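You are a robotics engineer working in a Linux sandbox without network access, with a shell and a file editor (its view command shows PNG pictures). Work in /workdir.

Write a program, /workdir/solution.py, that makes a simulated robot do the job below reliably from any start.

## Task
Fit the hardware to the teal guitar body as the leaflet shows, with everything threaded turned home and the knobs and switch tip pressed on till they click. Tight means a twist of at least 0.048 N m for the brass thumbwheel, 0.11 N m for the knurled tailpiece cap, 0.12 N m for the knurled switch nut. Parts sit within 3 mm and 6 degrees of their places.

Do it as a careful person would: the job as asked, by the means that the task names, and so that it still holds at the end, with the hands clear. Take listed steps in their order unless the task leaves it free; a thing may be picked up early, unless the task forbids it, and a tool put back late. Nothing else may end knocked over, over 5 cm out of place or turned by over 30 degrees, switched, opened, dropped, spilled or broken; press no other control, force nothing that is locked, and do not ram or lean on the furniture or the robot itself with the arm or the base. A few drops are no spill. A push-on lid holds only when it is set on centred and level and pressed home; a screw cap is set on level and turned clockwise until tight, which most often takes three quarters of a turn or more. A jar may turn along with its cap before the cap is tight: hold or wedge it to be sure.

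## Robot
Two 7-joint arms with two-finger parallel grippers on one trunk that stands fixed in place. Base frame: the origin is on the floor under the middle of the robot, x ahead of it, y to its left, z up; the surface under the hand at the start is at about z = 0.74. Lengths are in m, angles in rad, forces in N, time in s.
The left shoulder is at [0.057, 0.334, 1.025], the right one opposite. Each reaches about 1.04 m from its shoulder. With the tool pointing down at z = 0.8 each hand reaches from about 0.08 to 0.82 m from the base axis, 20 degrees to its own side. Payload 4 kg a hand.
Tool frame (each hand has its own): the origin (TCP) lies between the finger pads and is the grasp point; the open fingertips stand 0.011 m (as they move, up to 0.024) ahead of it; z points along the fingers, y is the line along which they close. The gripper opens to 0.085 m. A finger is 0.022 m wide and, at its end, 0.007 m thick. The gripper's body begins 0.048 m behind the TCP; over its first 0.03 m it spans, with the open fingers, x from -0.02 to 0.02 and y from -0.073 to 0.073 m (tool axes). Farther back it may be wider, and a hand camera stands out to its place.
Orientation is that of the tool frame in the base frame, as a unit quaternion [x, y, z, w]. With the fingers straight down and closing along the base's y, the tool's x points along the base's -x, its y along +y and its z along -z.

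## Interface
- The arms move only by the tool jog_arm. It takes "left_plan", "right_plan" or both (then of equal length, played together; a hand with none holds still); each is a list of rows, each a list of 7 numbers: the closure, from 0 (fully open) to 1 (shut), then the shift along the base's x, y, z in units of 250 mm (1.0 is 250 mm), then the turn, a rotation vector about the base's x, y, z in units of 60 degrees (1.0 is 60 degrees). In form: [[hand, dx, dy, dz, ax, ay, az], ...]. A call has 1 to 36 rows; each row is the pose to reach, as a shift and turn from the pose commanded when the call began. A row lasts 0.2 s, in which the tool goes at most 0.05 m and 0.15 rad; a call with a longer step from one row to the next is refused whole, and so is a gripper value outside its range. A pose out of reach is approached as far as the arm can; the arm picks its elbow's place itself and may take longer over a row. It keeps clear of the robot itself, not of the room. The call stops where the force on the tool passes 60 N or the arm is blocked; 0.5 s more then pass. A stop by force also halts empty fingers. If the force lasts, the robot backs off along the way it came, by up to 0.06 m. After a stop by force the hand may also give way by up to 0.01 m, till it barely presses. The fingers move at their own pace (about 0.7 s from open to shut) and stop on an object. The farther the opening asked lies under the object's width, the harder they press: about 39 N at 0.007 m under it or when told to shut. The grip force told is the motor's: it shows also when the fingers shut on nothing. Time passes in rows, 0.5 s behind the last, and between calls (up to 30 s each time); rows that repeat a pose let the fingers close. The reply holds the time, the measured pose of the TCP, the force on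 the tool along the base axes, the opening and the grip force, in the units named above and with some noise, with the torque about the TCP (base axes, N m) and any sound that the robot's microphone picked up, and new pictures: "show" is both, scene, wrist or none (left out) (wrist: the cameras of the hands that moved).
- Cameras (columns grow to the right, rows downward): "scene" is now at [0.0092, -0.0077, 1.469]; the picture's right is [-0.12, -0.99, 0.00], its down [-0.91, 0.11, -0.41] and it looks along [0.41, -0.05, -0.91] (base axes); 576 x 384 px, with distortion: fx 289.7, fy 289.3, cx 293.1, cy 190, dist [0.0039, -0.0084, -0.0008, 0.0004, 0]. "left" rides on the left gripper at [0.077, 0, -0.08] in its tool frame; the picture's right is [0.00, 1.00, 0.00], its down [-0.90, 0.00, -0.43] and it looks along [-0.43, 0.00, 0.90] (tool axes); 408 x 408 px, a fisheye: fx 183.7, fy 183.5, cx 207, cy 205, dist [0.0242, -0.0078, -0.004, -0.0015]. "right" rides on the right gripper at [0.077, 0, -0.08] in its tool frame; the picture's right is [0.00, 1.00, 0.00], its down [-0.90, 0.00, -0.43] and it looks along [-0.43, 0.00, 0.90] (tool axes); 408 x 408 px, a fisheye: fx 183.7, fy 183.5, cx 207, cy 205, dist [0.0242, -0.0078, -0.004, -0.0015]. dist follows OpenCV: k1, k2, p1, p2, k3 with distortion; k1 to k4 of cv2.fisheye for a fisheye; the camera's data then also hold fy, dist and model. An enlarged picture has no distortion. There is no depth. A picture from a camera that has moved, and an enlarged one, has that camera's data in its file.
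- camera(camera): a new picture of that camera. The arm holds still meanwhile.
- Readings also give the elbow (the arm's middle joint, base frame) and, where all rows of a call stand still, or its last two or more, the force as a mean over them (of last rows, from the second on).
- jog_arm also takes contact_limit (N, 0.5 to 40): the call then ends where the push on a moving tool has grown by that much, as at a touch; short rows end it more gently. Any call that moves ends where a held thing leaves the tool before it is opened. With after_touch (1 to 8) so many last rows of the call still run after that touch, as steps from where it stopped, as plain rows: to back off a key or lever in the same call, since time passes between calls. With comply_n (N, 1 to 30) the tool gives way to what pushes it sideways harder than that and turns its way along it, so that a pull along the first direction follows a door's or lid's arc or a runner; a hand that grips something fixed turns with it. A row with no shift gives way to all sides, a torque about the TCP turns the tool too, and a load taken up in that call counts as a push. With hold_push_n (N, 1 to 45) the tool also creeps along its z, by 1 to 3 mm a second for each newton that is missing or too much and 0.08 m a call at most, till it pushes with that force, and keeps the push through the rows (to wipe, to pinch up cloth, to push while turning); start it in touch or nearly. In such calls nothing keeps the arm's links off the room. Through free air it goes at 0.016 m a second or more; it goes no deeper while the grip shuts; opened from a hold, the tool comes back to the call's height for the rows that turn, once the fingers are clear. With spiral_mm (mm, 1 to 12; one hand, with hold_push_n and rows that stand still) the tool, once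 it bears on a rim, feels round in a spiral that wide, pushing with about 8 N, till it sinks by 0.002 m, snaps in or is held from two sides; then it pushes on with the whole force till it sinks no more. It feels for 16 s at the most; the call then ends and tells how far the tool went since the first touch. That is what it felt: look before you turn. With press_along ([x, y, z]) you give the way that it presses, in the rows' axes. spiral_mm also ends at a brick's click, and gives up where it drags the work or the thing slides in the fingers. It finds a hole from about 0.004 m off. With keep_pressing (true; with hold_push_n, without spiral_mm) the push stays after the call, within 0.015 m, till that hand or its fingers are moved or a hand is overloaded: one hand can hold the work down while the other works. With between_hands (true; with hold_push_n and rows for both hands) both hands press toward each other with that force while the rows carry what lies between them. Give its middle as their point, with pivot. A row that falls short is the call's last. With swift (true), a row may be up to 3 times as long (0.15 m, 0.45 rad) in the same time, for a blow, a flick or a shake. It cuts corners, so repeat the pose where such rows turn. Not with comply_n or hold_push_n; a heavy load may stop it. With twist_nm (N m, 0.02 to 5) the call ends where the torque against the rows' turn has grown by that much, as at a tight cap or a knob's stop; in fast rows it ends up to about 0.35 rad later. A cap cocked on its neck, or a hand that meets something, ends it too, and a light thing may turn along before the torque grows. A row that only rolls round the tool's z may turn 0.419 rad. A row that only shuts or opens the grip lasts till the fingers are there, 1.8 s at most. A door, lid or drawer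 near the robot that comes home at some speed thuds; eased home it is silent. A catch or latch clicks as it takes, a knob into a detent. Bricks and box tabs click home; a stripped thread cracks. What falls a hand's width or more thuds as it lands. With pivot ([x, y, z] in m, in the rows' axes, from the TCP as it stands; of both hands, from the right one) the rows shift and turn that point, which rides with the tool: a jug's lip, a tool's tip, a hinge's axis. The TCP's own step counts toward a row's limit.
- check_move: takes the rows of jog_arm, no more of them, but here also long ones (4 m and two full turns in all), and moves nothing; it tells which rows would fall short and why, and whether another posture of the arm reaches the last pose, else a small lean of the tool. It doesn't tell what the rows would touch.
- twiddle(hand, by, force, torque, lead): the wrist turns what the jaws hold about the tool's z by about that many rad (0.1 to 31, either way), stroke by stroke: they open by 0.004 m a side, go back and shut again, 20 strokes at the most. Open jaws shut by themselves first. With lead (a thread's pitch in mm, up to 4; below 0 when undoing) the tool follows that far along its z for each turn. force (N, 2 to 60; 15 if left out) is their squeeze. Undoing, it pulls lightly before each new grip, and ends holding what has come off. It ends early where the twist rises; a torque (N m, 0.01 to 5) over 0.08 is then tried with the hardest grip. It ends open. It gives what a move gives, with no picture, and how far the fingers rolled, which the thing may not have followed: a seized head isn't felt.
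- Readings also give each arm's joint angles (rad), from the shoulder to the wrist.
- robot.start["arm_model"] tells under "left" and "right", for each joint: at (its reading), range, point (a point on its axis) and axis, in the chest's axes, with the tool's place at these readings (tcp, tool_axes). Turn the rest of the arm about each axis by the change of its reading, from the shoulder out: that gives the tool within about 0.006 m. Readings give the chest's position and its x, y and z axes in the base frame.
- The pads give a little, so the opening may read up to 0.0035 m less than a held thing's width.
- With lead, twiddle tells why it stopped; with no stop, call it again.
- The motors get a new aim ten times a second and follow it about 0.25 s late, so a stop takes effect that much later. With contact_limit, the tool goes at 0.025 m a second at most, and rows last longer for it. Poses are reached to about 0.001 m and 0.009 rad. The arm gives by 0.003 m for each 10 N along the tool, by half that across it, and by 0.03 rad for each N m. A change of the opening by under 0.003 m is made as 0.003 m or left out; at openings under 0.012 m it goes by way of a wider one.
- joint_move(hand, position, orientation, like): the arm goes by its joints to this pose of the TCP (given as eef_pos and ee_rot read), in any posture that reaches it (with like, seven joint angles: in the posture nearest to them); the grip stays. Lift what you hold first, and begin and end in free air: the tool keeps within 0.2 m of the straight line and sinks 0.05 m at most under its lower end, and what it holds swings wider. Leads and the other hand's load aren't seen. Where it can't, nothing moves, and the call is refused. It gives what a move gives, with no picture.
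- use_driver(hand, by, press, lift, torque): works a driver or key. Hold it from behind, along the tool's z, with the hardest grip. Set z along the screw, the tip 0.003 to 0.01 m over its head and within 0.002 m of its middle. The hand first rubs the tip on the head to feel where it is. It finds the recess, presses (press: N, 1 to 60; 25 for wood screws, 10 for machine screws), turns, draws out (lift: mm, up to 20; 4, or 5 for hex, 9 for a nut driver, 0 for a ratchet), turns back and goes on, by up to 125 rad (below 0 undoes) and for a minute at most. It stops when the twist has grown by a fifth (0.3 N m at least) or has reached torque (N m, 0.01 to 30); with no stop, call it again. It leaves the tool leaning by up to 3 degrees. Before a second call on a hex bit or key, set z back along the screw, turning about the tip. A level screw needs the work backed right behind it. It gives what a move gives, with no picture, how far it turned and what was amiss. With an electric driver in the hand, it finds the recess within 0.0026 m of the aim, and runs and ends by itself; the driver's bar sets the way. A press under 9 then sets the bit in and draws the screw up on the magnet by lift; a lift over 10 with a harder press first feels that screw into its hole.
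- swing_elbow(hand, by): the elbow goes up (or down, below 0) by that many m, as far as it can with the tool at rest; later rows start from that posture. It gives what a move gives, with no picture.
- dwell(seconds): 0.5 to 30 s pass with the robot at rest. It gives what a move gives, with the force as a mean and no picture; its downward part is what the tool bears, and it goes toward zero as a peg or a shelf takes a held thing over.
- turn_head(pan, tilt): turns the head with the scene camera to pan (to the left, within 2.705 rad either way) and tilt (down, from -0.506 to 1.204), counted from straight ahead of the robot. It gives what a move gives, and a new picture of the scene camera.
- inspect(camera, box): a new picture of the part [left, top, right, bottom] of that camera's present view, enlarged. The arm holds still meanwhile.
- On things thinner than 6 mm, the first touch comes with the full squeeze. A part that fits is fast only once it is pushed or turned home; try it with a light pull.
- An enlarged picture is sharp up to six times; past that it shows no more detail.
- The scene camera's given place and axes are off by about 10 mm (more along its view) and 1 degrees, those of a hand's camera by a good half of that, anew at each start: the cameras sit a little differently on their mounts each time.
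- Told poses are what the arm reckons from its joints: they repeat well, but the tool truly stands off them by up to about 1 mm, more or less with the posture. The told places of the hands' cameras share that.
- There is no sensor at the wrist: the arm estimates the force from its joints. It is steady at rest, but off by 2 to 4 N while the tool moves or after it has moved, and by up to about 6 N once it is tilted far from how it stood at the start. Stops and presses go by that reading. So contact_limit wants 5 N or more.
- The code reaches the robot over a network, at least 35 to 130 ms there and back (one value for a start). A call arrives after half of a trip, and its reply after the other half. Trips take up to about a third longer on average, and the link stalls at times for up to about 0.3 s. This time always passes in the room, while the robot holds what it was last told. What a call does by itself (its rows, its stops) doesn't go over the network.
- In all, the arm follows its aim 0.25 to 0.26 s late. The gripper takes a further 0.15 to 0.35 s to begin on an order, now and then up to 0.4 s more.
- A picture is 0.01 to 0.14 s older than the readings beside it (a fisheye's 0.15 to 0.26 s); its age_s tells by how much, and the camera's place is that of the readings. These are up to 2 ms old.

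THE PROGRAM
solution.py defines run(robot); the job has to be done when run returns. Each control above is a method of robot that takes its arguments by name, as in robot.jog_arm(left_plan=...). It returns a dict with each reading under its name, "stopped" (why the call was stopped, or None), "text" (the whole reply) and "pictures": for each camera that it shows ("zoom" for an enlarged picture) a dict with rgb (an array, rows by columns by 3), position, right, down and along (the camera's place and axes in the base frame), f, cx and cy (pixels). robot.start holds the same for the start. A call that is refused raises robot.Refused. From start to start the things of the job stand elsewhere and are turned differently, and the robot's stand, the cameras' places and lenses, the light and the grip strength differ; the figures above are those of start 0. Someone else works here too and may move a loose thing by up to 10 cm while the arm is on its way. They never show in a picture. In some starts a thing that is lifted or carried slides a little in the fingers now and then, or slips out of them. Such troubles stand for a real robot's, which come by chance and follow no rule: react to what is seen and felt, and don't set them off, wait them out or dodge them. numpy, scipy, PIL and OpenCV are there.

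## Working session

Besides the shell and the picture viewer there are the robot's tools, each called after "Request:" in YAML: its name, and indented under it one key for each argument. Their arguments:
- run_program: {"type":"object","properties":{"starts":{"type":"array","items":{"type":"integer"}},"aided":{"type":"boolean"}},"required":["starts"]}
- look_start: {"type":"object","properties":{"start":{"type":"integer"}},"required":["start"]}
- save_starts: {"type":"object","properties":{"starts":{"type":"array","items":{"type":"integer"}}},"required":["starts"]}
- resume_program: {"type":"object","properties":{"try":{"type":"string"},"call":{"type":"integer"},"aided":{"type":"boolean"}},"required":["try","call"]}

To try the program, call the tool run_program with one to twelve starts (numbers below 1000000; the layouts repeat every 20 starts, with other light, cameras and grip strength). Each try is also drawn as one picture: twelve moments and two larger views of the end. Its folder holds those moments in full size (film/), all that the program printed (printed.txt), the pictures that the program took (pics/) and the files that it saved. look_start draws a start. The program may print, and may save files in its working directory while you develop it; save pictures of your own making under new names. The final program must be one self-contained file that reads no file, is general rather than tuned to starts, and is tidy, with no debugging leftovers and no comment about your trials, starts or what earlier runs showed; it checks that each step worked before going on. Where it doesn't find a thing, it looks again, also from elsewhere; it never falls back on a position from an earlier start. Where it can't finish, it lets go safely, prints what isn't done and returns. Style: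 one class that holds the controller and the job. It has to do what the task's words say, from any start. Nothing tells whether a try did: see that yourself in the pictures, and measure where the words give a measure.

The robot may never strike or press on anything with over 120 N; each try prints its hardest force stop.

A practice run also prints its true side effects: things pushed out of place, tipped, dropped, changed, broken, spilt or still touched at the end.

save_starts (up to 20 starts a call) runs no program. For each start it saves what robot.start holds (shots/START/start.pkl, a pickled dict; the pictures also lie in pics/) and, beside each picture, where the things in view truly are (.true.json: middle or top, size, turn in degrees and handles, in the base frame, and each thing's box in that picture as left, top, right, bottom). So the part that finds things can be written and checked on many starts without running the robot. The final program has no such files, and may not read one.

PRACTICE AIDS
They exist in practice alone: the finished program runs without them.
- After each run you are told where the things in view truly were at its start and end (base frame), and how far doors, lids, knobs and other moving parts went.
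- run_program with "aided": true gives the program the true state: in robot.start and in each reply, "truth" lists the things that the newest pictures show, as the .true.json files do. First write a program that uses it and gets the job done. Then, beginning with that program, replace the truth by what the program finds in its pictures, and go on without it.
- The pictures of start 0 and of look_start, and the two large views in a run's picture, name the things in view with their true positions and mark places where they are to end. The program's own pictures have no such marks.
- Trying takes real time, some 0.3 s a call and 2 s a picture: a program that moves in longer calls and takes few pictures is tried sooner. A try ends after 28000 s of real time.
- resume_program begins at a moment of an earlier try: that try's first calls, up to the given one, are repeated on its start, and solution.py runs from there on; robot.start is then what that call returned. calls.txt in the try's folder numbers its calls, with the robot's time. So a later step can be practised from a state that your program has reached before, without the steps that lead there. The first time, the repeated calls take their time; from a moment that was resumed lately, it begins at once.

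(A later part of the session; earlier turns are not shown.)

```bash
cd /workdir && cat src/fit.py src/find.py
```

```text
# ---------------------------------------------------------------- fitting models to pictures
#
# A sighting holds a view, edge samples of a model, and the chain of poses that carries the samples into the
# camera's frame. A link of the chain is a fixed pose or the name of one that is sought.

def chained(chain, sought):
    T = np.eye(4)
    for link in chain:
        T = T @ (sought[link] if isinstance(link, str) else link)
    return T


def behind_boxes(boxes, eye, points):
    ray = points - eye
    ray = np.where(np.abs(ray) < 1e-9, 1e-9, ray)[:, None]
    a, b = (boxes[:, 0] - eye) / ray, (boxes[:, 1] - eye) / ray
    enter, leave = np.minimum(a, b).max(axis=2), np.maximum(a, b).min(axis=2)
    return ((enter < leave) & (enter < 0.995) & (leave > 0)).any(axis=1)


def sight(view, solids, T, chain=("thing",), step=1.5, others=()):
    """The edges of solids at pose T that this view can show, as a sighting of the poses in `chain`."""
    eye = apply(inverse(T), view.camera[:3, 3])
    points, tangents = all_edges(solids, eye, step)
    keep = in_frame(view.lens, project(view.lens, apply(inverse(view.camera) @ T, points)), -30)
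    points, tangents = points[keep], tangents[keep]
    keep = ~hidden(solids, points, eye)
    for other, at in others:
        M = inverse(at) @ T
        keep &= ~hidden(other, apply(M, points), apply(M, eye), margin=0.3)
    M = inverse(view.tool) @ T
    keep &= ~behind_boxes(gripper_boxes(view.width), apply(M, eye), apply(M, points))
    return Record(view=view, points=points[keep], tangents=tangents[keep], chain=[inverse(view.camera), *chain])


def image_edges(view, M, points, tangents):
    """The samples in the camera's frame, their pixels, the edges' normals there, and which of them can be used."""
    seen = apply(M, points)
    pixels = project(view.lens, seen)
    run = project(view.lens, seen + 0.1 * tangents @ M[:3, :3].T) - pixels
    length = np.linalg.norm(run, axis=1)
    usable = in_frame(view.lens, pixels, 4) & (seen[:, 2] > 20)
    usable &= length > 0.03 * view.lens.fx / np.linalg.norm(seen, axis=1)
    return seen, pixels, run[:, ::-1] * (1, -1) / np.maximum(length, 1e-9)[:, None], usable


def edge_terms(sighting, M, reach):
    """For each usable sample: where it is, how its pixel follows it, how far off its edge lies, and a weight."""
    view = sighting.view
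    seen, pixels, normals, usable = image_edges(view, M, sighting.points, sighting.tangents)
    if usable.sum() < 3:
        return None
    seen, pixels, normals = seen[usable], pixels[usable], normals[usable]
    slope = np.column_stack([((project(view.lens, seen + d) - pixels) * normals).sum(axis=1) / 0.01 for d in 0.01 * np.eye(3)])
    scale = np.linalg.norm(slope, axis=1)
    span = np.maximum(reach * scale, 1.5)
    strength, offset = edge_strength(view, pixels, normals, int(min(np.median(span), 40)) + 1)
    best = np.arange(len(seen)), (strength ** 2 * np.exp(-0.5 * (offset / (0.6 * span[:, None])) ** 2)).argmax(axis=1)
    miss, strength = offset[best], strength[best]
    return Record(seen=seen, slope=slope, miss=miss, usable=usable,
                  weight=strength ** 2 / (1 + (miss / (0.35 * span)) ** 2) ** 2,
                  support=np.minimum(1.25 * strength, 1) * np.exp(-0.5 * (miss / np.maximum(0.4 * scale, 1.0)) ** 2))


def adjust(sightings, sought, priors, reaches):
    """Moves the sought poses till the models' edges lie on those in the pictures, looking less far each round.

    `priors` gives for each of them a pose and its spread along and about that pose's own axes.
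    """
    sought = dict(sought)
    column = {name: slice(6 * i, 6 * i + 6) for i, name in enumerate(priors)}
    for reach in reaches:
        A, b = np.zeros((6 * len(priors),) * 2), np.zeros(6 * len(priors))
        for name, (centre, spread) in priors.items():
            stiffness = np.diag(1 / np.square(spread)) if np.ndim(spread) == 1 else spread
            A[column[name], column[name]] += stiffness
            b[column[name]] += stiffness @ twist_of(inverse(sought[name]) @ centre)
        for s in sightings:
            terms = edge_terms(s, chained(s.chain, sought), reach)
            if terms is None:
                continue
            J = np.zeros((len(terms.miss), len(b)))
            for i, link in enumerate(s.chain):
                if isinstance(link, str) and link in column:
                    M = chained(s.chain[:i + 1], sought)
                    slope = terms.slope @ M[:3, :3]
                    J[:, column[link]] = np.c_[slope, np.cross(apply(inverse(M), terms.seen), slope)]
            weight = terms.weight / max(1.0, reach ** 2)
            A += J.T @ (J * weight[:, None])
            b += J.T @ (weight * terms.miss)
        step = np.linalg.solve(A, b)
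        for name in priors:
            sought[name] = sought[name] @ pose(step[column[name]][:3], step[column[name]][3:])
    return sought


def borne_out(sightings, sought):
    """How well (0 to 1) the pictures bear out each sample of the models' edges."""
    terms = [edge_terms(s, chained(s.chain, sought), 0.6) for s in sightings]
    return np.concatenate([np.zeros(0)] + [t.support for t in terms if t is not None])


def support(sightings, sought):
    """The share of the models' edges that the pictures bear out."""
    samples = borne_out(sightings, sought)
    return float(samples.sum() / max(len(samples), 20))


def edge_field(view, angle, tolerance):
    """How strongly each pixel has an edge with its normal at `angle` within `tolerance` pixels."""
    if not hasattr(view, "field"):
        gx, gy = (cv2.Sobel(view.image, cv2.CV_32F, *d) / 8 for d in ((1, 0), (0, 1)))
        c, s = (cv2.GaussianBlur(v.sum(axis=2), (0, 0), 1.0) for v in (gx * gx - gy * gy, 2 * gx * gy))
        power = np.hypot(c, s) + 1e-6
        level = np.sqrt(power)
        ridge = level > 0.8 * cv2.dilate(level, np.ones((3, 3), np.uint8))
        clear = np.maximum(level - 0.8 * view.grain - 0.5, 0) * ridge
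        view.field = c / power, s / power, clear / (clear + 1.5 + view.grain)
    c, s, clear = view.field
    field = clear * np.clip(2.2 * (c * math.cos(2 * angle) + s * math.sin(2 * angle)) - 1.0, 0, 1)
    size = 2 * max(int(round(tolerance)), 1) + 1
    field = cv2.dilate(field.astype(np.float32), cv2.getStructuringElement(cv2.MORPH_ELLIPSE, (size, size)))
    return cv2.blur(field, (size // 2 * 2 - 1,) * 2)


def best_move(sightings, sought, name, turns, shifts, tolerance):
    """Tries every turn with every shift on one sought pose, in its own axes, and gives the best."""
    scores = np.zeros((len(turns), len(shifts)))
    for s in sightings:
        distance = np.linalg.norm(apply(chained(s.chain, sought), s.points), axis=1).mean() if len(s.points) else 1e9
        fields = np.stack([edge_field(s.view, k * math.pi / 8, tolerance * s.view.lens.fx / distance) for k in range(8)])
        lead = chained(s.chain[:[isinstance(link, str) and link == name for link in s.chain].index(True) + 1], sought)
        for i, turn in enumerate(turns):
            M = chained(s.chain, {**sought, name: sought[name] @ turn})
            seen, _, normals, _ = image_edges(s.view, M, s.points, s.tangents)
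            bins = np.round(np.arctan2(normals[:, 1], normals[:, 0]) * 8 / math.pi).astype(int) % 8
            pixels = project(s.view.lens, (seen + (shifts @ lead[:3, :3].T)[:, None]).astype(np.float32))
            u, v = np.clip(np.round(pixels), 0, np.array(s.view.lens.size) - 1).astype(int).transpose(2, 0, 1)
            scores[i] += (fields[bins, v, u] * in_frame(s.view.lens, pixels)).sum(axis=1)
    i, j = np.unravel_index(scores.argmax(), scores.shape)
    return sought[name] @ shift(*shifts[j]) @ turns[i]


def lattice(x, y, z, step):
    axes = [step * np.arange(-int(n / step), int(n / step) + 1) for n in (x, y, z)]
    return np.stack(np.meshgrid(*axes), axis=-1).reshape(-1, 3)




# ---------------------------------------------------------------- searching the bench
#
# A chart lays pictures from several places flat on the bench. An edge at some height falls on the same spot
# from all of them only in the chart's layer for that height.

MARGIN = 60
FREE, LEVEL, STEADY = (4, 4, 4, 0.2, 0.2, 0.1), (4, 4, 1, 3e-4, 3e-4, 0.1), (3, 3, 0.4, 0.003, 0.003, 0.03)


def chart_of(views, low, high, level):
    low, size = np.floor(low) - MARGIN, np.ceil(np.subtract(high, low)).astype(int) + 2 * MARGIN
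    x, y = np.meshgrid(*(low[i] + np.arange(2 * size[i], dtype=np.float32) / 2 for i in (0, 1)), indexing="ij")
    ground, stations = np.dstack([x, y, np.full_like(x, level)]), {}
    for view in views:
        M = inverse(view.camera)
        rows, columns = np.nonzero(in_frame(view.lens, project(view.lens, apply(M, ground[::16, ::16]))))
        if not len(rows):
            continue
        part = tuple(slice(max(16 * v.min() - 16, 0), 16 * v.max() + 32) for v in (rows, columns))
        pixels = project(view.lens, apply(M, ground[part]))
        flat, seen = Record(image=sample(view.image, pixels), grain=view.grain), in_frame(view.lens, pixels, 4)
        fields = stations.setdefault(view.stop, (view.camera[:3, 3], np.zeros((8, *size), np.float32)))[1]
        for k in range(8):
            field = (edge_field(flat, -k * math.pi / 8, 2) * seen)[::2, ::2]
            kept = fields[k, part[0].start // 2:, part[1].start // 2:][:field.shape[0], :field.shape[1]]
            np.maximum(kept, field, out=kept)
    for _, fields in stations.values():
        fields -= 0.6 * np.stack([cv2.GaussianBlur(f, (0, 0), 4) for f in fields])
    return Record(low=low, size=size, level=level, stations=list(stations.values()), layers={})


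def layer(chart, z):
    if z not in chart.layers:
        total = np.zeros((8, *chart.size), np.float32)
        for eye, fields in chart.stations:
            scale = (eye[2] - chart.level) / (eye[2] - z)
            x, y = (eye[:2] - chart.low) * (1 - scale)
            for k in range(8):
                total[k] += cv2.warpAffine(fields[k], np.array([[scale, 0, y], [0, scale, x]]), tuple(chart.size[::-1]),
                                           flags=cv2.INTER_LINEAR | cv2.WARP_INVERSE_MAP)
        chart.layers[z] = (total * (120 / len(chart.stations))).astype(np.int8)
    return chart.layers[z]


def match(chart, points, tangents, margin):
    """For each spot of the chart, how well it shows these edges when they are shifted there."""
    rows, columns = chart.size - 2 * margin
    total = np.zeros((rows, columns), np.int16)
    bins = np.round(np.arctan2(tangents[:, 1], tangents[:, 0]) * 8 / math.pi).astype(int) % 8
    for (i, j), z, k in zip(np.round(points[:, :2]).astype(int) + margin, np.round(points[:, 2] / 2) * 2, bins):
        total += layer(chart, z)[k, i:i + rows, j:j + columns]
    return total * np.float32(1 / (120 * len(points)))


def best_matches(chart, points, tangents, turns, count, apart, margin=np.array([MARGIN, MARGIN])):
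    best, which = np.full(chart.size - 2 * margin, -1, np.float32), np.zeros(chart.size - 2 * margin, int)
    for n, M in enumerate(turns):
        score = match(chart, apply(M, points), tangents @ M[:3, :3].T, margin)
        np.putmask(which, score > best, n)
        np.maximum(best, score, out=best)
    found = []
    for _ in range(count):
        i, j = np.unravel_index(best.argmax(), best.shape)
        found.append(shift(*(chart.low + margin + (i, j))) @ turns[which[i, j]])
        cv2.circle(best, (int(j), int(i)), int(apart), -1, -1)
    return found


def middle_of(kind, T):
    return apply(T, (0, 0, kind.height / 2))


def outline_of_solids(solids, T):
    return apply(T, np.vstack([rim_samples(s, k, 3.0)[0] for s in solids if not s.hollow for k in range(len(s.z))]))


def outline_of(kind, T):
    """Points on a part's outer edges."""
    if not hasattr(kind, "outline"):
        kind.outline = outline_of_solids(kind.solids, np.eye(4))
    return apply(T, kind.outline)


def filling_of(kind, T):
    """Points all through a part."""
    points = lattice(*kind.half, kind.height / 2, min(kind.half[1] / 7, kind.height / 4)) + (0, 0, kind.height / 2)
    return apply(T, points[inside(kind.solids, points, -0.7)][::3])


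def tilt_of(T):
    return math.acos(min(1.0, max(-1.0, T[2, 2])))


def resting(kind, tilt, pitch=0):
    """A part tipped about its length and across it, with its middle over the origin and its lowest point at height 0."""
    T = spin(y=math.radians(pitch)) @ spin(x=math.radians(tilt)) @ shift(z=-kind.height / 2)
    return shift(z=-outline_of(kind, T)[:, 2].min()) @ T


def seen_from_above(kind, T, count=56):
    """The nearly level edges that a part shows from above."""
    eye = apply(inverse(T), (0, 0, 2000))
    points, tangents = all_edges(kind.solids, eye, 1.0)
    keep = ~hidden(kind.solids, points, eye, -0.4) & (np.abs(tangents @ T[2, :3]) < 0.6)
    pick = np.unique(np.linspace(0, keep.sum() - 1, count).astype(int))
    return apply(T, points[keep][pick]), tangents[keep][pick] @ T[:3, :3].T


def attitudes(kind, effort):
    """The tilts and pitches at which to seek a part: as laid out, also as fallen, or leaning on something."""
    if effort < 2:
        return [(tilt, 0) for tilt in (kind.rests if effort else kind.usual)]
    tilts = range(0, 181, 20) if kind.round else range(0, 180 if kind.flips else 360, 30)
    return list(itertools.product(tilts, (0,) if kind.round else (0, 18, -18)))


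def candidates(chart, kind, tilt, pitch, floors, count):
    """The likeliest places for a kind of part in one attitude."""
    rest = resting(kind, tilt, pitch)
    points, tangents = seen_from_above(kind, rest)
    span = 180 if not kind.round else 360 if tilt % 180 else 1
    turns = [shift(z=z) @ spin(z=a) for z in floors for a in np.radians(np.arange(0, span, 15 if kind.round else 3))]
    return [T @ rest for T in best_matches(chart, points, tangents, turns, count, max(kind.half[1], 6))]


def showing(views, kind, T):
    """From each place, the view that shows a part best, and another if it is cut off in that."""
    points, ranked = outline_of(kind, T), {}
    for view in views:
        seen = apply(inverse(view.camera), points)
        share, sharpness = in_frame(view.lens, project(view.lens, seen)).mean(), view.lens.fx / max(seen[0, 2], 1)
        if share > 0.2 and sharpness > 0.7:
            ranked.setdefault(view.stop, []).append((share * sharpness, share, view))
    ranked = [sorted(some, key=lambda entry: -entry[0]) for some in ranked.values()]
    return [entry[2] for some in ranked for entry in some[:1 if some[0][1] > 0.85 else 2]]


def fit_part(kind, T, views, spread=FREE, reaches=(3, 2.2, 1.5, 1, 0.7), others=()):
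    """A part's pose fitted to views from where it is roughly known, and how well they bear it out."""
    centre = shift(*middle_of(kind, T))
    link, found = inverse(centre) @ T, {"thing": centre}
    stiffness = np.diag(np.array(spread) ** -2.0)
    if kind.round:
        stiffness[3:, 3:] += 1e6 * np.outer(T[:3, 2], T[:3, 2])
    for some in (reaches[:2], reaches[2:]):
        seen = [sight(view, kind.solids, found["thing"] @ link, ("thing", link), 1.2 if kind.round else 2.5, others)
                for view in views]
        found = adjust(seen, found, {"thing": (centre, stiffness)}, some)
    return found["thing"] @ link, support(seen, found)


def upended(kind, T):
    return T @ shift(z=kind.height) @ spin(x=math.pi)


def other_way_round(kind, T, views):
    """Whether the views show a part's top where T has its foot."""
    def evidence(start):
        fitted = fit_part(kind, start, views, (1, 1, 1, 0.05, 0.05, 0.05), (1.5, 1, 0.7))[0]
        return (borne_out([sight(view, kind.solids, fitted, step=1.2) for view in views], {"thing": fitted}) - 0.5).sum()

    return not kind.flips and evidence(upended(kind, T)) > evidence(T) + 2


def colour_of(kind, T, views):
    """A part's red, green and blue in the view that shows it with the least glare."""
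    points, colours = filling_of(kind, T), [np.full(3, 255.0)]
    for view in views:
        pixels = project(view.lens, apply(inverse(view.camera), points))
        if in_frame(view.lens, pixels).mean() > 0.2:
            colours.append(np.median(sample(view.image, pixels[in_frame(view.lens, pixels)]), axis=0))
    return min(colours, key=sum) + 1


def off_colour(kind, colour):
    """From 0 if a colour suits a kind of part, to 1 if it can't be one."""
    (low, high), value = np.array(TONES[kind.tone]).T, np.array([colour[0] / 250, *(colour[1:] / colour[0])])
    return float(min(np.maximum(np.maximum(low - value, value - high), 0).sum() / 0.15, 1))


def lying_level(kind, T, tilt, floor):
    """The pose nearest to T in which a part rests squarely on a floor."""
    way = heading(T[:3, 2]) + math.pi / 2 if kind.round and 0 < tilt < 180 else heading(T[:3, 0])
    if not kind.round and tilt % 180 and T[2, 1] < 0:
        way += math.pi
    return shift(*middle_of(kind, T)[:2], floor) @ spin(z=way) @ resting(kind, tilt)


def settle(kind, T, views, floors, others=()):
    """Fits a part from each way in which it may be resting near T: the best pose and its support."""
    tilt = min(kind.rests, key=lambda rest: abs(rest - math.degrees(tilt_of(T))))
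    tilts = [rest for rest in kind.rests if rest != TIPPED and (rest == tilt or not kind.round)]
    tries = [(T, FREE)] + [(lying_level(kind, T, rest, floor), LEVEL) for floor in floors for rest in tilts]
    if not kind.round:
        middle = shift(*middle_of(kind, T)[:2], floors[0] + kind.height / 2 + 5)
        flat = inverse(middle) @ lying_level(kind, T, tilt, floors[0] + 5)
        tries += [(middle @ spin(0.15 * math.cos(a), 0.15 * math.sin(a)) @ flat, FREE) for a in np.arange(8) * math.pi / 4]
    fits = [(*fit_part(kind, start, views, spread, others=others), spread is LEVEL) for start, spread in tries]
    return max(fits, key=lambda fit: fit[1] + 0.04 * fit[2] + kind.bonus * (tilt_of(fit[0]) < 0.8))[:2]


def overlap(a, b):
    """Whether two parts cover some of the same bench."""
    hulls = [cv2.convexHull(np.float32(outline_of(p.kind, p.pose)[:, :2])) for p in (a, b)]
    return cv2.intersectConvexConvex(*hulls)[0] > 0.2 * min(map(cv2.contourArea, hulls))


def floors_for(kind, floors):
    """The heights at which a kind of part may rest: the flat ones come on little stands."""
    return floors + [floors[0] + BOARD_HEIGHT + STAND_HEIGHT] * (kind.height < 7)


def find_parts(chart, views, wanted, floors, possible, effort, least):
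    """Picks out the wanted kinds of part in a chart, where it is `possible` for them to be and they fit at `least` so well."""
    pool = []
    for kind in {kind.name: kind for kind in wanted}.values():
        levels = floors_for(kind, floors) + [floors[0] + 4] * (not kind.round)
        heights = np.arange(floors[0], max(floors) + 27, 5.0) if effort == 2 else levels
        for tilt, pitch in attitudes(kind, effort):
            for T in candidates(chart, kind, tilt, pitch, heights, (10 if kind.round else 5) // max(effort, 1)):
                part, near = Record(kind=kind, pose=T, levels=levels, settled=False), showing(views, kind, T)
                if near and off_colour(kind, colour_of(kind, T, near)) < 1:
                    part.pose, part.support = fit_part(kind, T, near)
                    part.doubt = (0.4 * off_colour(kind, colour_of(kind, part.pose, near))
                                  + 0.04 * (tilt > 0) + 0.12 * (tilt == 180) - kind.bonus * (tilt in kind.usual))
                    pool.append(part)
    found, wanted = [], [kind.name for kind in wanted]
    while pool:
        part = max(pool, key=lambda p: p.support - p.doubt + 0.15 * (not p.settled))
        if not part.settled:
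            part.pose, part.support = settle(part.kind, part.pose, showing(views, part.kind, part.pose), part.levels)
            part.settled = True
            continue
        if part.support - part.doubt < least:
            break
        pool = [p for p in pool if p is not part]
        if possible(part.kind, part.pose):
            found.append(part)
            wanted.remove(part.kind.name)
            pool = [p for p in pool if p.kind.name in wanted and not overlap(p, part)]
    return found


def find_board(chart, views, table):
    points, tangents = rim_samples(BOARD[0], 1, 6.0)
    turns = [shift(z=table) @ spin(z=a) for a in np.radians(np.arange(-7, 7.1, 0.7))]
    T = best_matches(chart, points, tangents, turns, 1, 1, np.array([176, 124]))[0]
    seen = [sight(view, BOARD, T, step=4.0) for view in views]
    found = adjust(seen, {"thing": T}, {"thing": (T, [4, 4, 2, 1e-5, 1e-5, 0.02])}, (2, 1.5, 1, 0.7))
    return found["thing"], support(seen, found)


def fit_ledge(views, ledge, search):
    """Where an edge truly runs on both sides of a spot near it, and how well the views bear that out."""
    points = np.array([(0, side * y, 0) for side in (1, -1) for y in np.arange(16.0, 30.0)])
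    tangents = np.tile((0.0, 1.0, 0.0), (len(points), 1))
    seen = [Record(view=view, points=points, tangents=tangents, chain=[inverse(view.camera), "ledge"]) for view in views]
    turns = [spin(z=a) for a in np.radians(np.arange(-12, 13, 3))]
    start = best_move(seen, {"ledge": ledge}, "ledge", turns, lattice(search, 0, 0, 1.0), 0.8)
    found = adjust(seen, {"ledge": start}, {"ledge": (start, [3, 1e-3, 0.3, 1e-5, 1e-5, 0.1])}, (2, 1.5, 1, 0.7))
    return found["ledge"], support(seen, found)


def prism(points, berth=0.0):
    return cv2.convexHull(np.float32(points[:, :2]))[:, 0], points[:, 2].max(), berth


def find_leaflet(view, body, table):
    """The wedge that the leaflet stands on, as a flight of prisms."""
    T = shift(body[0, 3] + 215, body[1, 3], table)
    seen = [sight(view, LEAFLET, T @ LEAFLET_LEAN, ("stand", LEAFLET_LEAN), 8.0)]
    turns = [spin(z=a) for a in np.radians(np.arange(-18, 18.1, 1))]
    T = best_move(seen, {"stand": T}, "stand", turns, lattice(80, 120, 0, 4.0), 3.0)
    T = adjust(seen, {"stand": T}, {"stand": (T, [5, 5, 2, 1e-4, 1e-4, 0.03])}, (6, 4, 3, 2))["stand"]
    return [prism(apply(T, [(x, y, z + 24) for x in (0.577 * z, 180) for y in (-211, 211)]), 5.0) for z in range(0, 265, 24)]


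def find_rag(views, low, high, table):
    """The outline of the red rag, if the views show it within a rectangle."""
    x, y = np.meshgrid(np.arange(low[0], high[0], 4.0), np.arange(low[1], high[1], 4.0), indexing="ij")
    ground, red = np.dstack([x, y, np.full(x.shape, table + 10)]), np.zeros(x.shape, bool)
    for view in views:
        pixels = project(view.lens, apply(inverse(view.camera), ground))
        r, g, b = (sample(view.image, pixels) + 3).transpose(2, 0, 1)
        red |= (r > 1.6 * g) & (g < 1.35 * b) & in_frame(view.lens, pixels)
    red = cv2.morphologyEx(np.uint8(red), cv2.MORPH_OPEN, np.ones((6, 6), np.uint8)) > 0
    return [prism(ground[red] + UP * RAG_HEIGHT)] if red.any() else []
```

```bash
cd /workdir && cat src/shapes.py; cat offl.py; cat lg.sh
```

```text
# ---------------------------------------------------------------- what the things look like (mm)

def block(a, b, corner, z0, z1, **options):
    return solid([(corner, z0), (corner, z1)], core=(a - corner, b - corner), **options)


def drum(r, z0, z1, **options):
    return solid([(r, z0), (r, z1)], **options)


def pin(r, z0, z1, at):
    return solid([(r, z0), (r, z1 - 1), (r - 1, z1)], at=at, rims=[1, 2])


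def poles(r, z):
    return [drum(r, z - 0.1, z, at=(10.2 * i - 25.5, y), rims=[1], sides=False) for i in range(6) for y in (9.5, -9.5)]


def kind(name, hand, solids, half, height, tone, wall, span, bite, usual=(0,), fallen=(), rights=30, flips=False, bonus=0.0):
    """A sort of part: z is its way up, x its length; `flips` if it looks the same upside down.

    The pads take it by a `wall` (from and to which height), `span` apart and best `bite` deep. It rests at some
    `usual` tilts and at others once `fallen`; let go at a tilt under `rights` it stands up. `bonus` favours it over
    plainer shapes in a search.
    """
    return Record(name=name, hand=hand, solids=solids, half=half, height=height, tone=tone, wall=wall, span=span, bite=bite,
                  usual=usual, rests=usual + fallen, rights=rights, flips=flips, bonus=bonus, round=half[0] == half[1])


TIPPED = 30
TONES = {"grey": ((0.28, 0.6), (0.85, 1.12), (0.75, 1.15)), "metal": ((0.22, 2), (0.75, 1.15), (0.42, 1.2)),
         "silver": ((0.45, 2), (0.75, 1.15), (0.42, 1.2)), "black": ((0, 0.27), (0.75, 1.2), (0.55, 1.3)),
         "cream": ((0.35, 2), (0.8, 1.08), (0.5, 0.92)), "brass": ((0.35, 2), (0.7, 1.05), (0.25, 0.8)),
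         "amber": ((0.35, 2), (0.4, 0.78), (0, 0.27))}
PAD = kind("foam pad", "right", [block(32.9, 16.8, 0.5, 0, 11.8)], (33, 17), 12, "grey", (0, 11.8), 33.6, 6.8, fallen=(90,), rights=45, flips=True)
SILVER = kind("silver pickup", "right", [block(34.7, 18.8, 3, 0, 27.5)] + poles(2.45, 27.7),
              (35, 19), 28, "silver", (0, 27.5), 37.6, 9, fallen=(90, 180, 270), rights=40, bonus=0.15)
BLACK = kind("black pickup", "right", [block(34.9, 18.9, 3, 0, 24.1)]
             + [block(34.9, 9.15, 9.15, 24.1, 27.3, at=(0, y), rims=[1]) for y in (9.5, -9.5)] + poles(2.35, 27.8),
             (35, 19), 28, "black", (0, 24.1), 37.8, 6.1, fallen=(90, 180, 270), rights=40, bonus=0.1)
RING = kind("pickup ring", "right", [block(43.8, 23.3, 3, 0, 8.9), block(35.7, 19.7, 2, 0, 8.9, hollow=True)],
            (44, 23.5), 9, "cream", (0, 8.9), 46.6, 7.4, rights=50, flips=True, bonus=0.15)
WHEEL = kind("thumbwheel", "left", [drum(8.8, 0, 5), drum(2.65, 0, 5, hollow=True)],
             (9, 9), 5, "brass", (0, 5), 17.6, 5.5, fallen=(90, 180), rights=45, flips=True)
BRIDGE = kind("saddle bridge", "left", [block(43.8, 6.75, 0.3, 0, 8.8), block(30, 4, 0.3, 8.8, 10, rims=[1])]
              + [drum(3.15, 0, 8.8, at=(x, 0), hollow=True) for x in (37, -37)],
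              (44, 7), 10, "metal", (0, 8.8), 13.5, 7.3, (0, 90), (180, 270), rights=42, bonus=0.08)
BAR = kind("tailpiece", "left", [block(50.7, 8.85, 0.3, 0, 13.7)] + [drum(4.6, 0, 13.7, at=(x, 0), hollow=True) for x in (41, -41)],
           (51, 9), 14, "metal", (0, 13.7), 17.7, 11.7, (0, 90), rights=42, flips=True)
CAP = kind("tailpiece cap", "left", [drum(7.85, 0, 13.8, knurled=True), drum(4.1, 0, 10, hollow=True, rims=[0])],
           (8, 8), 14, "metal", (0, 13.8), 15.7, 11.8, (0, TIPPED, 90, 180), rights=36)
JACK = kind("jack plate", "left", [solid([(8.1, 0), (9.6, 1.3), (9.6, 19.5)], rims=[1]),
                                   solid([(16, 19.5), (16, 20.3), (15, 21.6)], rims=[2]), drum(7.5, 21.6, 24.1),
                                   drum(4.6, 24.1, 25.4, rims=[1]), drum(3.2, 10, 25.4, hollow=True, rims=[1])],
            (16, 16), 25.4, "metal", (19.5, 21), 32, 4, (0, 71), rights=12, bonus=0.15)
WASHER = kind("switch washer", "right", [drum(15, 0, 2), drum(6.4, 0, 2, hollow=True)],
              (15, 15), 2, "cream", (0, 2), 30, 4.5, rights=50, flips=True)
NUT = kind("switch nut", "right", [drum(9.7, 0, 6), drum(6.3, 0, 6, hollow=True)],
           (10, 10), 6, "metal", (0, 6), 19.4, 5.8, fallen=(90, 180), rights=45, flips=True)
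KNOB = [solid([(11.3, 0), (11.9, 0.6), (11.55, 14), (10.2, 16.2)], rims=[0, 3]), drum(5.8, 16.2, 16.6, rims=[1], sides=False),
        drum(3.1, 0, 12, hollow=True, rims=[0])]
AMBER, VOLUME = (kind(tone + " knob", "left", KNOB, (11.8, 11.8), 16.6, tone, (0.6, 14), 23.5, 11, (0, TIPPED, 90, 180), rights=35, bonus=0.08)
                 for tone in ("amber", "black"))
TIP = kind("switch tip", "right", [solid([(3.8, 0), (5, 4.2), (5, 13.9), (3.8, 17.2)], rims=[0, 3]), drum(2.1, 0, 10, hollow=True, rims=[0])],
           (5, 5), 17.2, "cream", (4.2, 13.9), 10, 9.9, (0, 90, 180), rights=11)

# The body's frame lies in its face: x across, y toward the tail.
BODY_HEIGHT = 44.0
CAVITY_DEPTH, POCKET_DEPTH = 26.0, 15.7
BRIDGE_CAVITY, NECK_CAVITY = (0, 29.3), (0, -56.7)
POSTS, STUDS = [(37, 81.3), (-37, 81.3)], [(41, 129.3), (-41, 129.3)]
POTS = [(-114, 133.3), (-118, 85.3), (-104, 38.3), (-90, -8.7)]
SWITCH, JACK_HOLE = (-92, -60.7), (-72, 173.3)
FITTINGS = (
    [s for at in POSTS for s in (drum(5.2, 0, 2.5, at=at, rims=[1], sides=False), pin(2.45, 2.5, 19, at))]
    + [s for at in STUDS for s in (drum(7, 0, 3, at=at, rims=[1], sides=False), pin(3.95, 3, 25, at))]
    + [s for at in POTS for s in (drum(5.5, 0, 2, at=at, rims=[], sides=False), pin(2.95, 2, 16, at))]
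    + [solid([(5.95, 0), (5.95, 7.2), (5.3, 7.9)], at=SWITCH, rims=[0, 2]), drum(3.4, 7.9, 13.4, at=SWITCH, rims=[1]),
       pin(1.95, 13.4, 26, SWITCH)])
RECESSES = (
    [block(36, 20, 3, -CAVITY_DEPTH, 0, at=at, hollow=True, rims=[1]) for at in (BRIDGE_CAVITY, NECK_CAVITY)]
    + [block(28, 37, 3, -POCKET_DEPTH, 0, at=(0, -135), hollow=True, rims=[]),
       drum(10.3, -25, 0, at=JACK_HOLE, hollow=True, rims=[1])]
    + [drum(2.1, -POCKET_DEPTH - 0.1, -POCKET_DEPTH, at=(x, y), hollow=True, rims=[1]) for x in (18, -18) for y in (-110.7, -152.7)])
WOOD = [block(a, b, 1, -BODY_HEIGHT, 0, at=(0, y), rims=[], sides=False) for a, b, y in ((108, 156, 34), (33, 30, -141))] + RECESSES
BODY = WOOD + FITTINGS
OUTLINE = np.array([(x, y, 0.0) for x, y in (
    (33, -172), (43, -156), (58, -160), (69, -172), (78, -200), (92, -219), (108, -212), (119, -198), (128, -170), (128, -142),
    (110, -70), (108, -44), (114, -16), (144, 39), (156, 74), (158, 112), (148, 148), (120, 182), (88, 204), (44, 216),
    (0, 220), (-55, 214), (-86, 206), (-118, 186), (-138, 166), (-153, 136), (-158, 105), (-154, 71), (-132, 6), (-126, -48),
    (-131, -119), (-124, -148), (-112, -158), (-100, -156), (-74, -128), (-62, -125), (-48, -131), (-40, -146), (-34, -171))])
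FACE = np.vstack([OUTLINE, [(-30, -171, 0), (-30, -96, 0), (30, -96, 0), (30, -171, 0)]])
POCKET_MOUTH = [(-10, -171.5, -POCKET_DEPTH), (10, -171.5, -POCKET_DEPTH)]


def beyond_rim(body, point):
    """How far outside the body's outline a point lies."""
    return -cv2.pointPolygonTest(np.float32(OUTLINE[:, :2]), tuple(apply(inverse(body), (*point[:2], 0))[:2]), True)


BOARD_HEIGHT, STAND_HEIGHT = 8.0, 7.0
BOARD = [block(160, 100, 0.5, 0, BOARD_HEIGHT, rims=[1], sides=False)]
BOARD_EDGES = [((-130, -100), (130, -100)), ((160, -70), (160, 70)), ((130, 100), (-130, 100)), ((-160, 70), (-160, -70))]
BENCH_FRONT = 210.0
LEAFLET = [block(153, 211, 0.5, -3, 0, at=(153, 0), rims=[1], sides=False)]
LEAFLET_LEAN = spin(y=-math.pi / 3)
RAG_HEIGHT = 130.0
CAMERA_AND_WRIST = [((30, -25, -130), (105, 25, -68)), ((30, -46, -168), (88, 46, -140)), ((-48, -48, -360), (48, 48, -200))]
CABINET = [block(500, 150, 1, 0, 330, at=(0, -450))]


def tip_reach(width):
    """How far the fingertips stand ahead of the TCP."""
    return math.sqrt(59.2 ** 2 - (width / 2 - 4.9) ** 2) - 33.4


def gripper_boxes(width):
    """The hand as boxes in the tool's frame: their low and high corners."""
    y, z = width / 2, tip_reach(width)
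    half = [((-11, y, z - 37.5), (11, y + 6.7, z)), ((-7, y + 6, z - 38), (7, y + 11, z - 3)),
            ((-7, y + 6, z - 38), (7, y + 15, z - 9)), ((-14, y + 1, z - 60), (14, y + 19, z - 36)),
            ((-20, y + 1, -60), (20, y + 33, z - 42)), ((-20, 0, -90), (20, max(y + 33, 64), -48))]
    boxes = half + [((lo[0], -hi[1], lo[2]), (hi[0], -lo[1], hi[2])) for lo, hi in half]
    return np.array(boxes + [((-40, -44, -200), (40, 44, -80)), ((-57, -24, -124), (-30, 24, -84))], float)


def finger_edges(width):
    """Points and tangents on the edges of the pads that a hand's own camera sees."""
    tip = tip_reach(width)
    back, lines = tip - 37.5, []
    for side in (1, -1):
        face, seam, outer = (side * (width / 2 + y) for y in (0.05, 1.65, 6.65))
        lines += [((11, seam, back), (11, seam, tip - 5), 14), ((11, outer, back), (11, outer, tip - 5), 14),
                  ((-11, face, back), (-11, face, tip - 5), 14), ((11, face, back), (11, outer, back), 6),
                  ((-6, face, tip), (6, face, tip), 8), ((9.6, face, tip - 1.4), (9.6, outer, tip - 1.4), 6),
                  ((-11, face, back), (-11, seam, back), 2), ((11, face, back), (-11, face, back), 8)]
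    points = np.vstack([a + np.outer((np.arange(n) + 0.5) / n, np.subtract(b, a)) for a, b, n in lines])
    tangents = np.vstack([np.tile(np.subtract(b, a) / norm(np.subtract(b, a)), (n, 1)) for a, b, n in lines])
    return points, tangents


def gripper_skin(width):
    """Points all over the hand, its camera and the wrist, in the tool's frame."""
    points = []
    for low, high in [*gripper_boxes(width), *CAMERA_AND_WRIST]:
        counts = np.ceil(np.subtract(high, low) / (4 if high[2] > -10 else 9 if high[2] > -130 else 24)).astype(int) + 1
        grid = np.stack(np.meshgrid(*map(np.linspace, low, high, counts)), axis=-1).reshape(-1, 3)
        points.append(grid[((grid == low) | (grid == high)).any(axis=1)])
    return np.vstack(points)


def seat(kind, at, home, entry, rest=None, tips=None, twist=None):
    """A part's place on the body, with the heights of its foot: `home`, at the `entry`, and at `rest` when only laid on.

    One that doesn't get home by itself is pressed on, or turned with the fingertips at `tips` up to a `twist` (N m).
    """
    return Record(kind=kind, pose=shift(*at, home), entry=entry, rest=home if rest is None else rest, tips=tips, twist=twist,
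                  pressed=rest is not None and twist is None, part=None, fast=False, felt=False, done=False)


def leaflet_steps():
    return ([seat(PAD, at, -CAVITY_DEPTH, 0) for at in (BRIDGE_CAVITY, NECK_CAVITY)]
            + [seat(BLACK, BRIDGE_CAVITY, -14, 0), seat(SILVER, NECK_CAVITY, -14, 0)]
            + [seat(RING, at, 0, 13) for at in (BRIDGE_CAVITY, NECK_CAVITY)]
            + [seat(WHEEL, at, 3, 19, 6.7, 2.5, 0.09) for at in POSTS]
            + [seat(BAR, (0, STUDS[0][1]), 3, 25), seat(BRIDGE, (0, POSTS[0][1]), 8, 19)]
            + [seat(CAP, at, 17.3, 25, 22.7, 19.5, 0.15) for at in STUDS]
            + [seat(JACK, JACK_HOLE, -19.5, 0), seat(WASHER, SWITCH, 0, 8), seat(NUT, SWITCH, 2, 8, 7.4, 3.5, 0.165)]
            + [seat(kind, at, 3.2, 16, 4.3) for kind, at in zip((AMBER, AMBER, VOLUME, VOLUME), POTS)]
            + [seat(TIP, SWITCH, 14.2, 26, 21.5)])
import sys,pickle,glob,time,subprocess
subprocess.run("cd /workdir; cat src/core.py src/shapes.py src/fit.py $(for f in find motion see grasp job; do [ -f src/$f.py ] && echo src/$f.py; done) devtail.py > /tmp/lib_%d.py"%__import__('os').getpid(),shell=True)
exec(compile(open('/tmp/lib_%d.py'%__import__('os').getpid()).read().replace("open('log.txt', 'w')","__import__('sys').stdout"),'/tmp/lib_%d.py'%__import__('os').getpid(),'exec'))
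exec(open('/tmp/seed.py').read())
np.set_printoptions(precision=2,suppress=True,linewidth=170)
cv2.setNumThreads(1)
def unpack(d,corr=None):
    v=Record(**d); v.lens=Record(**v.lens)
    if v.rgb.ndim<3: v.rgb=cv2.imdecode(v.rgb,1)
    v.image,v.grain=prepare(v.rgb)
    if not hasattr(v,'stop'): v.stop=tuple(np.round(v.told[:3,3]/7))
    if corr is not None: v.camera=v.told@inverse(corr[v.hand])
    return v
def robot_of(s): return Record(start=pickle.load(open(f'/workdir/shots/{s%20}/start.pkl','rb')))
def job_of(s): return seeded(robot_of(s),s)
def load(s):
    d=pickle.load(open(sorted(glob.glob(f'/workdir/runs/0[01]?_start{s}/survey.pkl'))[-1],'rb'))
    return job_of(s),{k:[unpack(v,d['correction']) for v in x] for k,x in d['views'].items()}
def shown(run,name):
    d=pickle.load(open(sorted(glob.glob(f'/workdir/runs/{run}*/{name}*.pkl'))[0],'rb'))
    return restore(GuitarJob(robot_of(0)),d['job']),[unpack(v) for v in d['views']],d['poses']
def draw(v,items,scale=2,col=(255,0,255)):
    im=cv2.resize(v.rgb[:,:,::-1],None,fx=scale,fy=scale,interpolation=cv2.INTER_CUBIC)
    for sol,T in items:
        M=inverse(v.camera)@T; eye=inverse(M)[:3,3]
        P,_=all_edges(sol,eye,1.5); P=P[~hidden(sol,P,eye)]
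        for u in project(v.lens,apply(M,P)):
            u=(u+0.5)*scale-0.5
            if abs(u).max()<1e4: cv2.circle(im,(int(u[0]*8),int(u[1]*8)),5,col,-1,cv2.LINE_AA,3)
    return im
def tile(ims,cols,out='/tmp/o.png'):
    H=max(i.shape[0] for i in ims); W=max(i.shape[1] for i in ims)
    ims=[cv2.copyMakeBorder(i,0,H-i.shape[0],0,W-i.shape[1],0) for i in ims]
    while len(ims)%cols: ims.append(np.zeros((H,W,3),np.uint8))
    cv2.imwrite(out,np.vstack([np.hstack(ims[i:i+cols]) for i in range(0,len(ims),cols)]))
def ortho(views,low,high,z,ppm=1.5,items=(),prisms=()):
    x,y=np.meshgrid(np.arange(high[0],low[0],-1/ppm),np.arange(high[1],low[1],-1/ppm),indexing='ij')
    G=np.dstack([x,y,np.full_like(x,z)]); out=np.zeros(x.shape+(3,),np.uint8)
    for v in sorted(views,key=lambda v:v.lens.fx):
        px=project(v.lens,apply(inverse(v.camera),G)); ok=in_frame(v.lens,px)
        out[ok]=sample(v.rgb,px)[ok][:,::-1]
    eye=views[0].camera[:3,3]
    for name,sol,T in items:
        e=apply(inverse(T),eye); P,_=all_edges(sol,e,2.0); P=apply(T,P[~hidden(sol,P,e)])
        Q=eye+(P-eye)*((z-eye[2])/(P[:,2:]-eye[2]))
        U=np.c_[(high[1]-Q[:,1])*ppm,(high[0]-Q[:,0])*ppm]
        for u in U: cv2.circle(out,(int(u[0]*8),int(u[1]*8)),4,(255,0,255),-1,cv2.LINE_AA,3)
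        if len(U): cv2.putText(out,name,(int(U[:,0].min()),int(U[:,1].min())-2),0,0.38,(0,0,160),1,cv2.LINE_AA)
    for o,top,_ in prisms: cv2.polylines(out,[np.int32(np.c_[(high[1]-o[:,1])*ppm,(high[0]-o[:,0])*ppm])],True,(0,200,0),1)
    return out
TRUTH=pickle.load(open('/workdir/truth.pkl','rb'))
RECT={'left':((-185,200),(315,510)),'right':((-185,-545),(315,-215))}
KINDS=[PAD,SILVER,BLACK,RING,WHEEL,BRIDGE,BAR,CAP,JACK,WASHER,NUT,AMBER,VOLUME,TIP]
#!/bin/bash
# lg.sh run start from to [maxlines]
cut -c1-230 runs/$1_start$2/log.txt | sed -n "/$3/,/$4/p" | sed -E 's/; the commanded pose.*//; s/ [0-9]+r #/ #/; s/\| slid.*\] / /; s/ +/ /g' | awk '/ -> /{printf " <%s>", $NF; next}{printf "\n%s", $0}' | head -${5:-60}; echo
```

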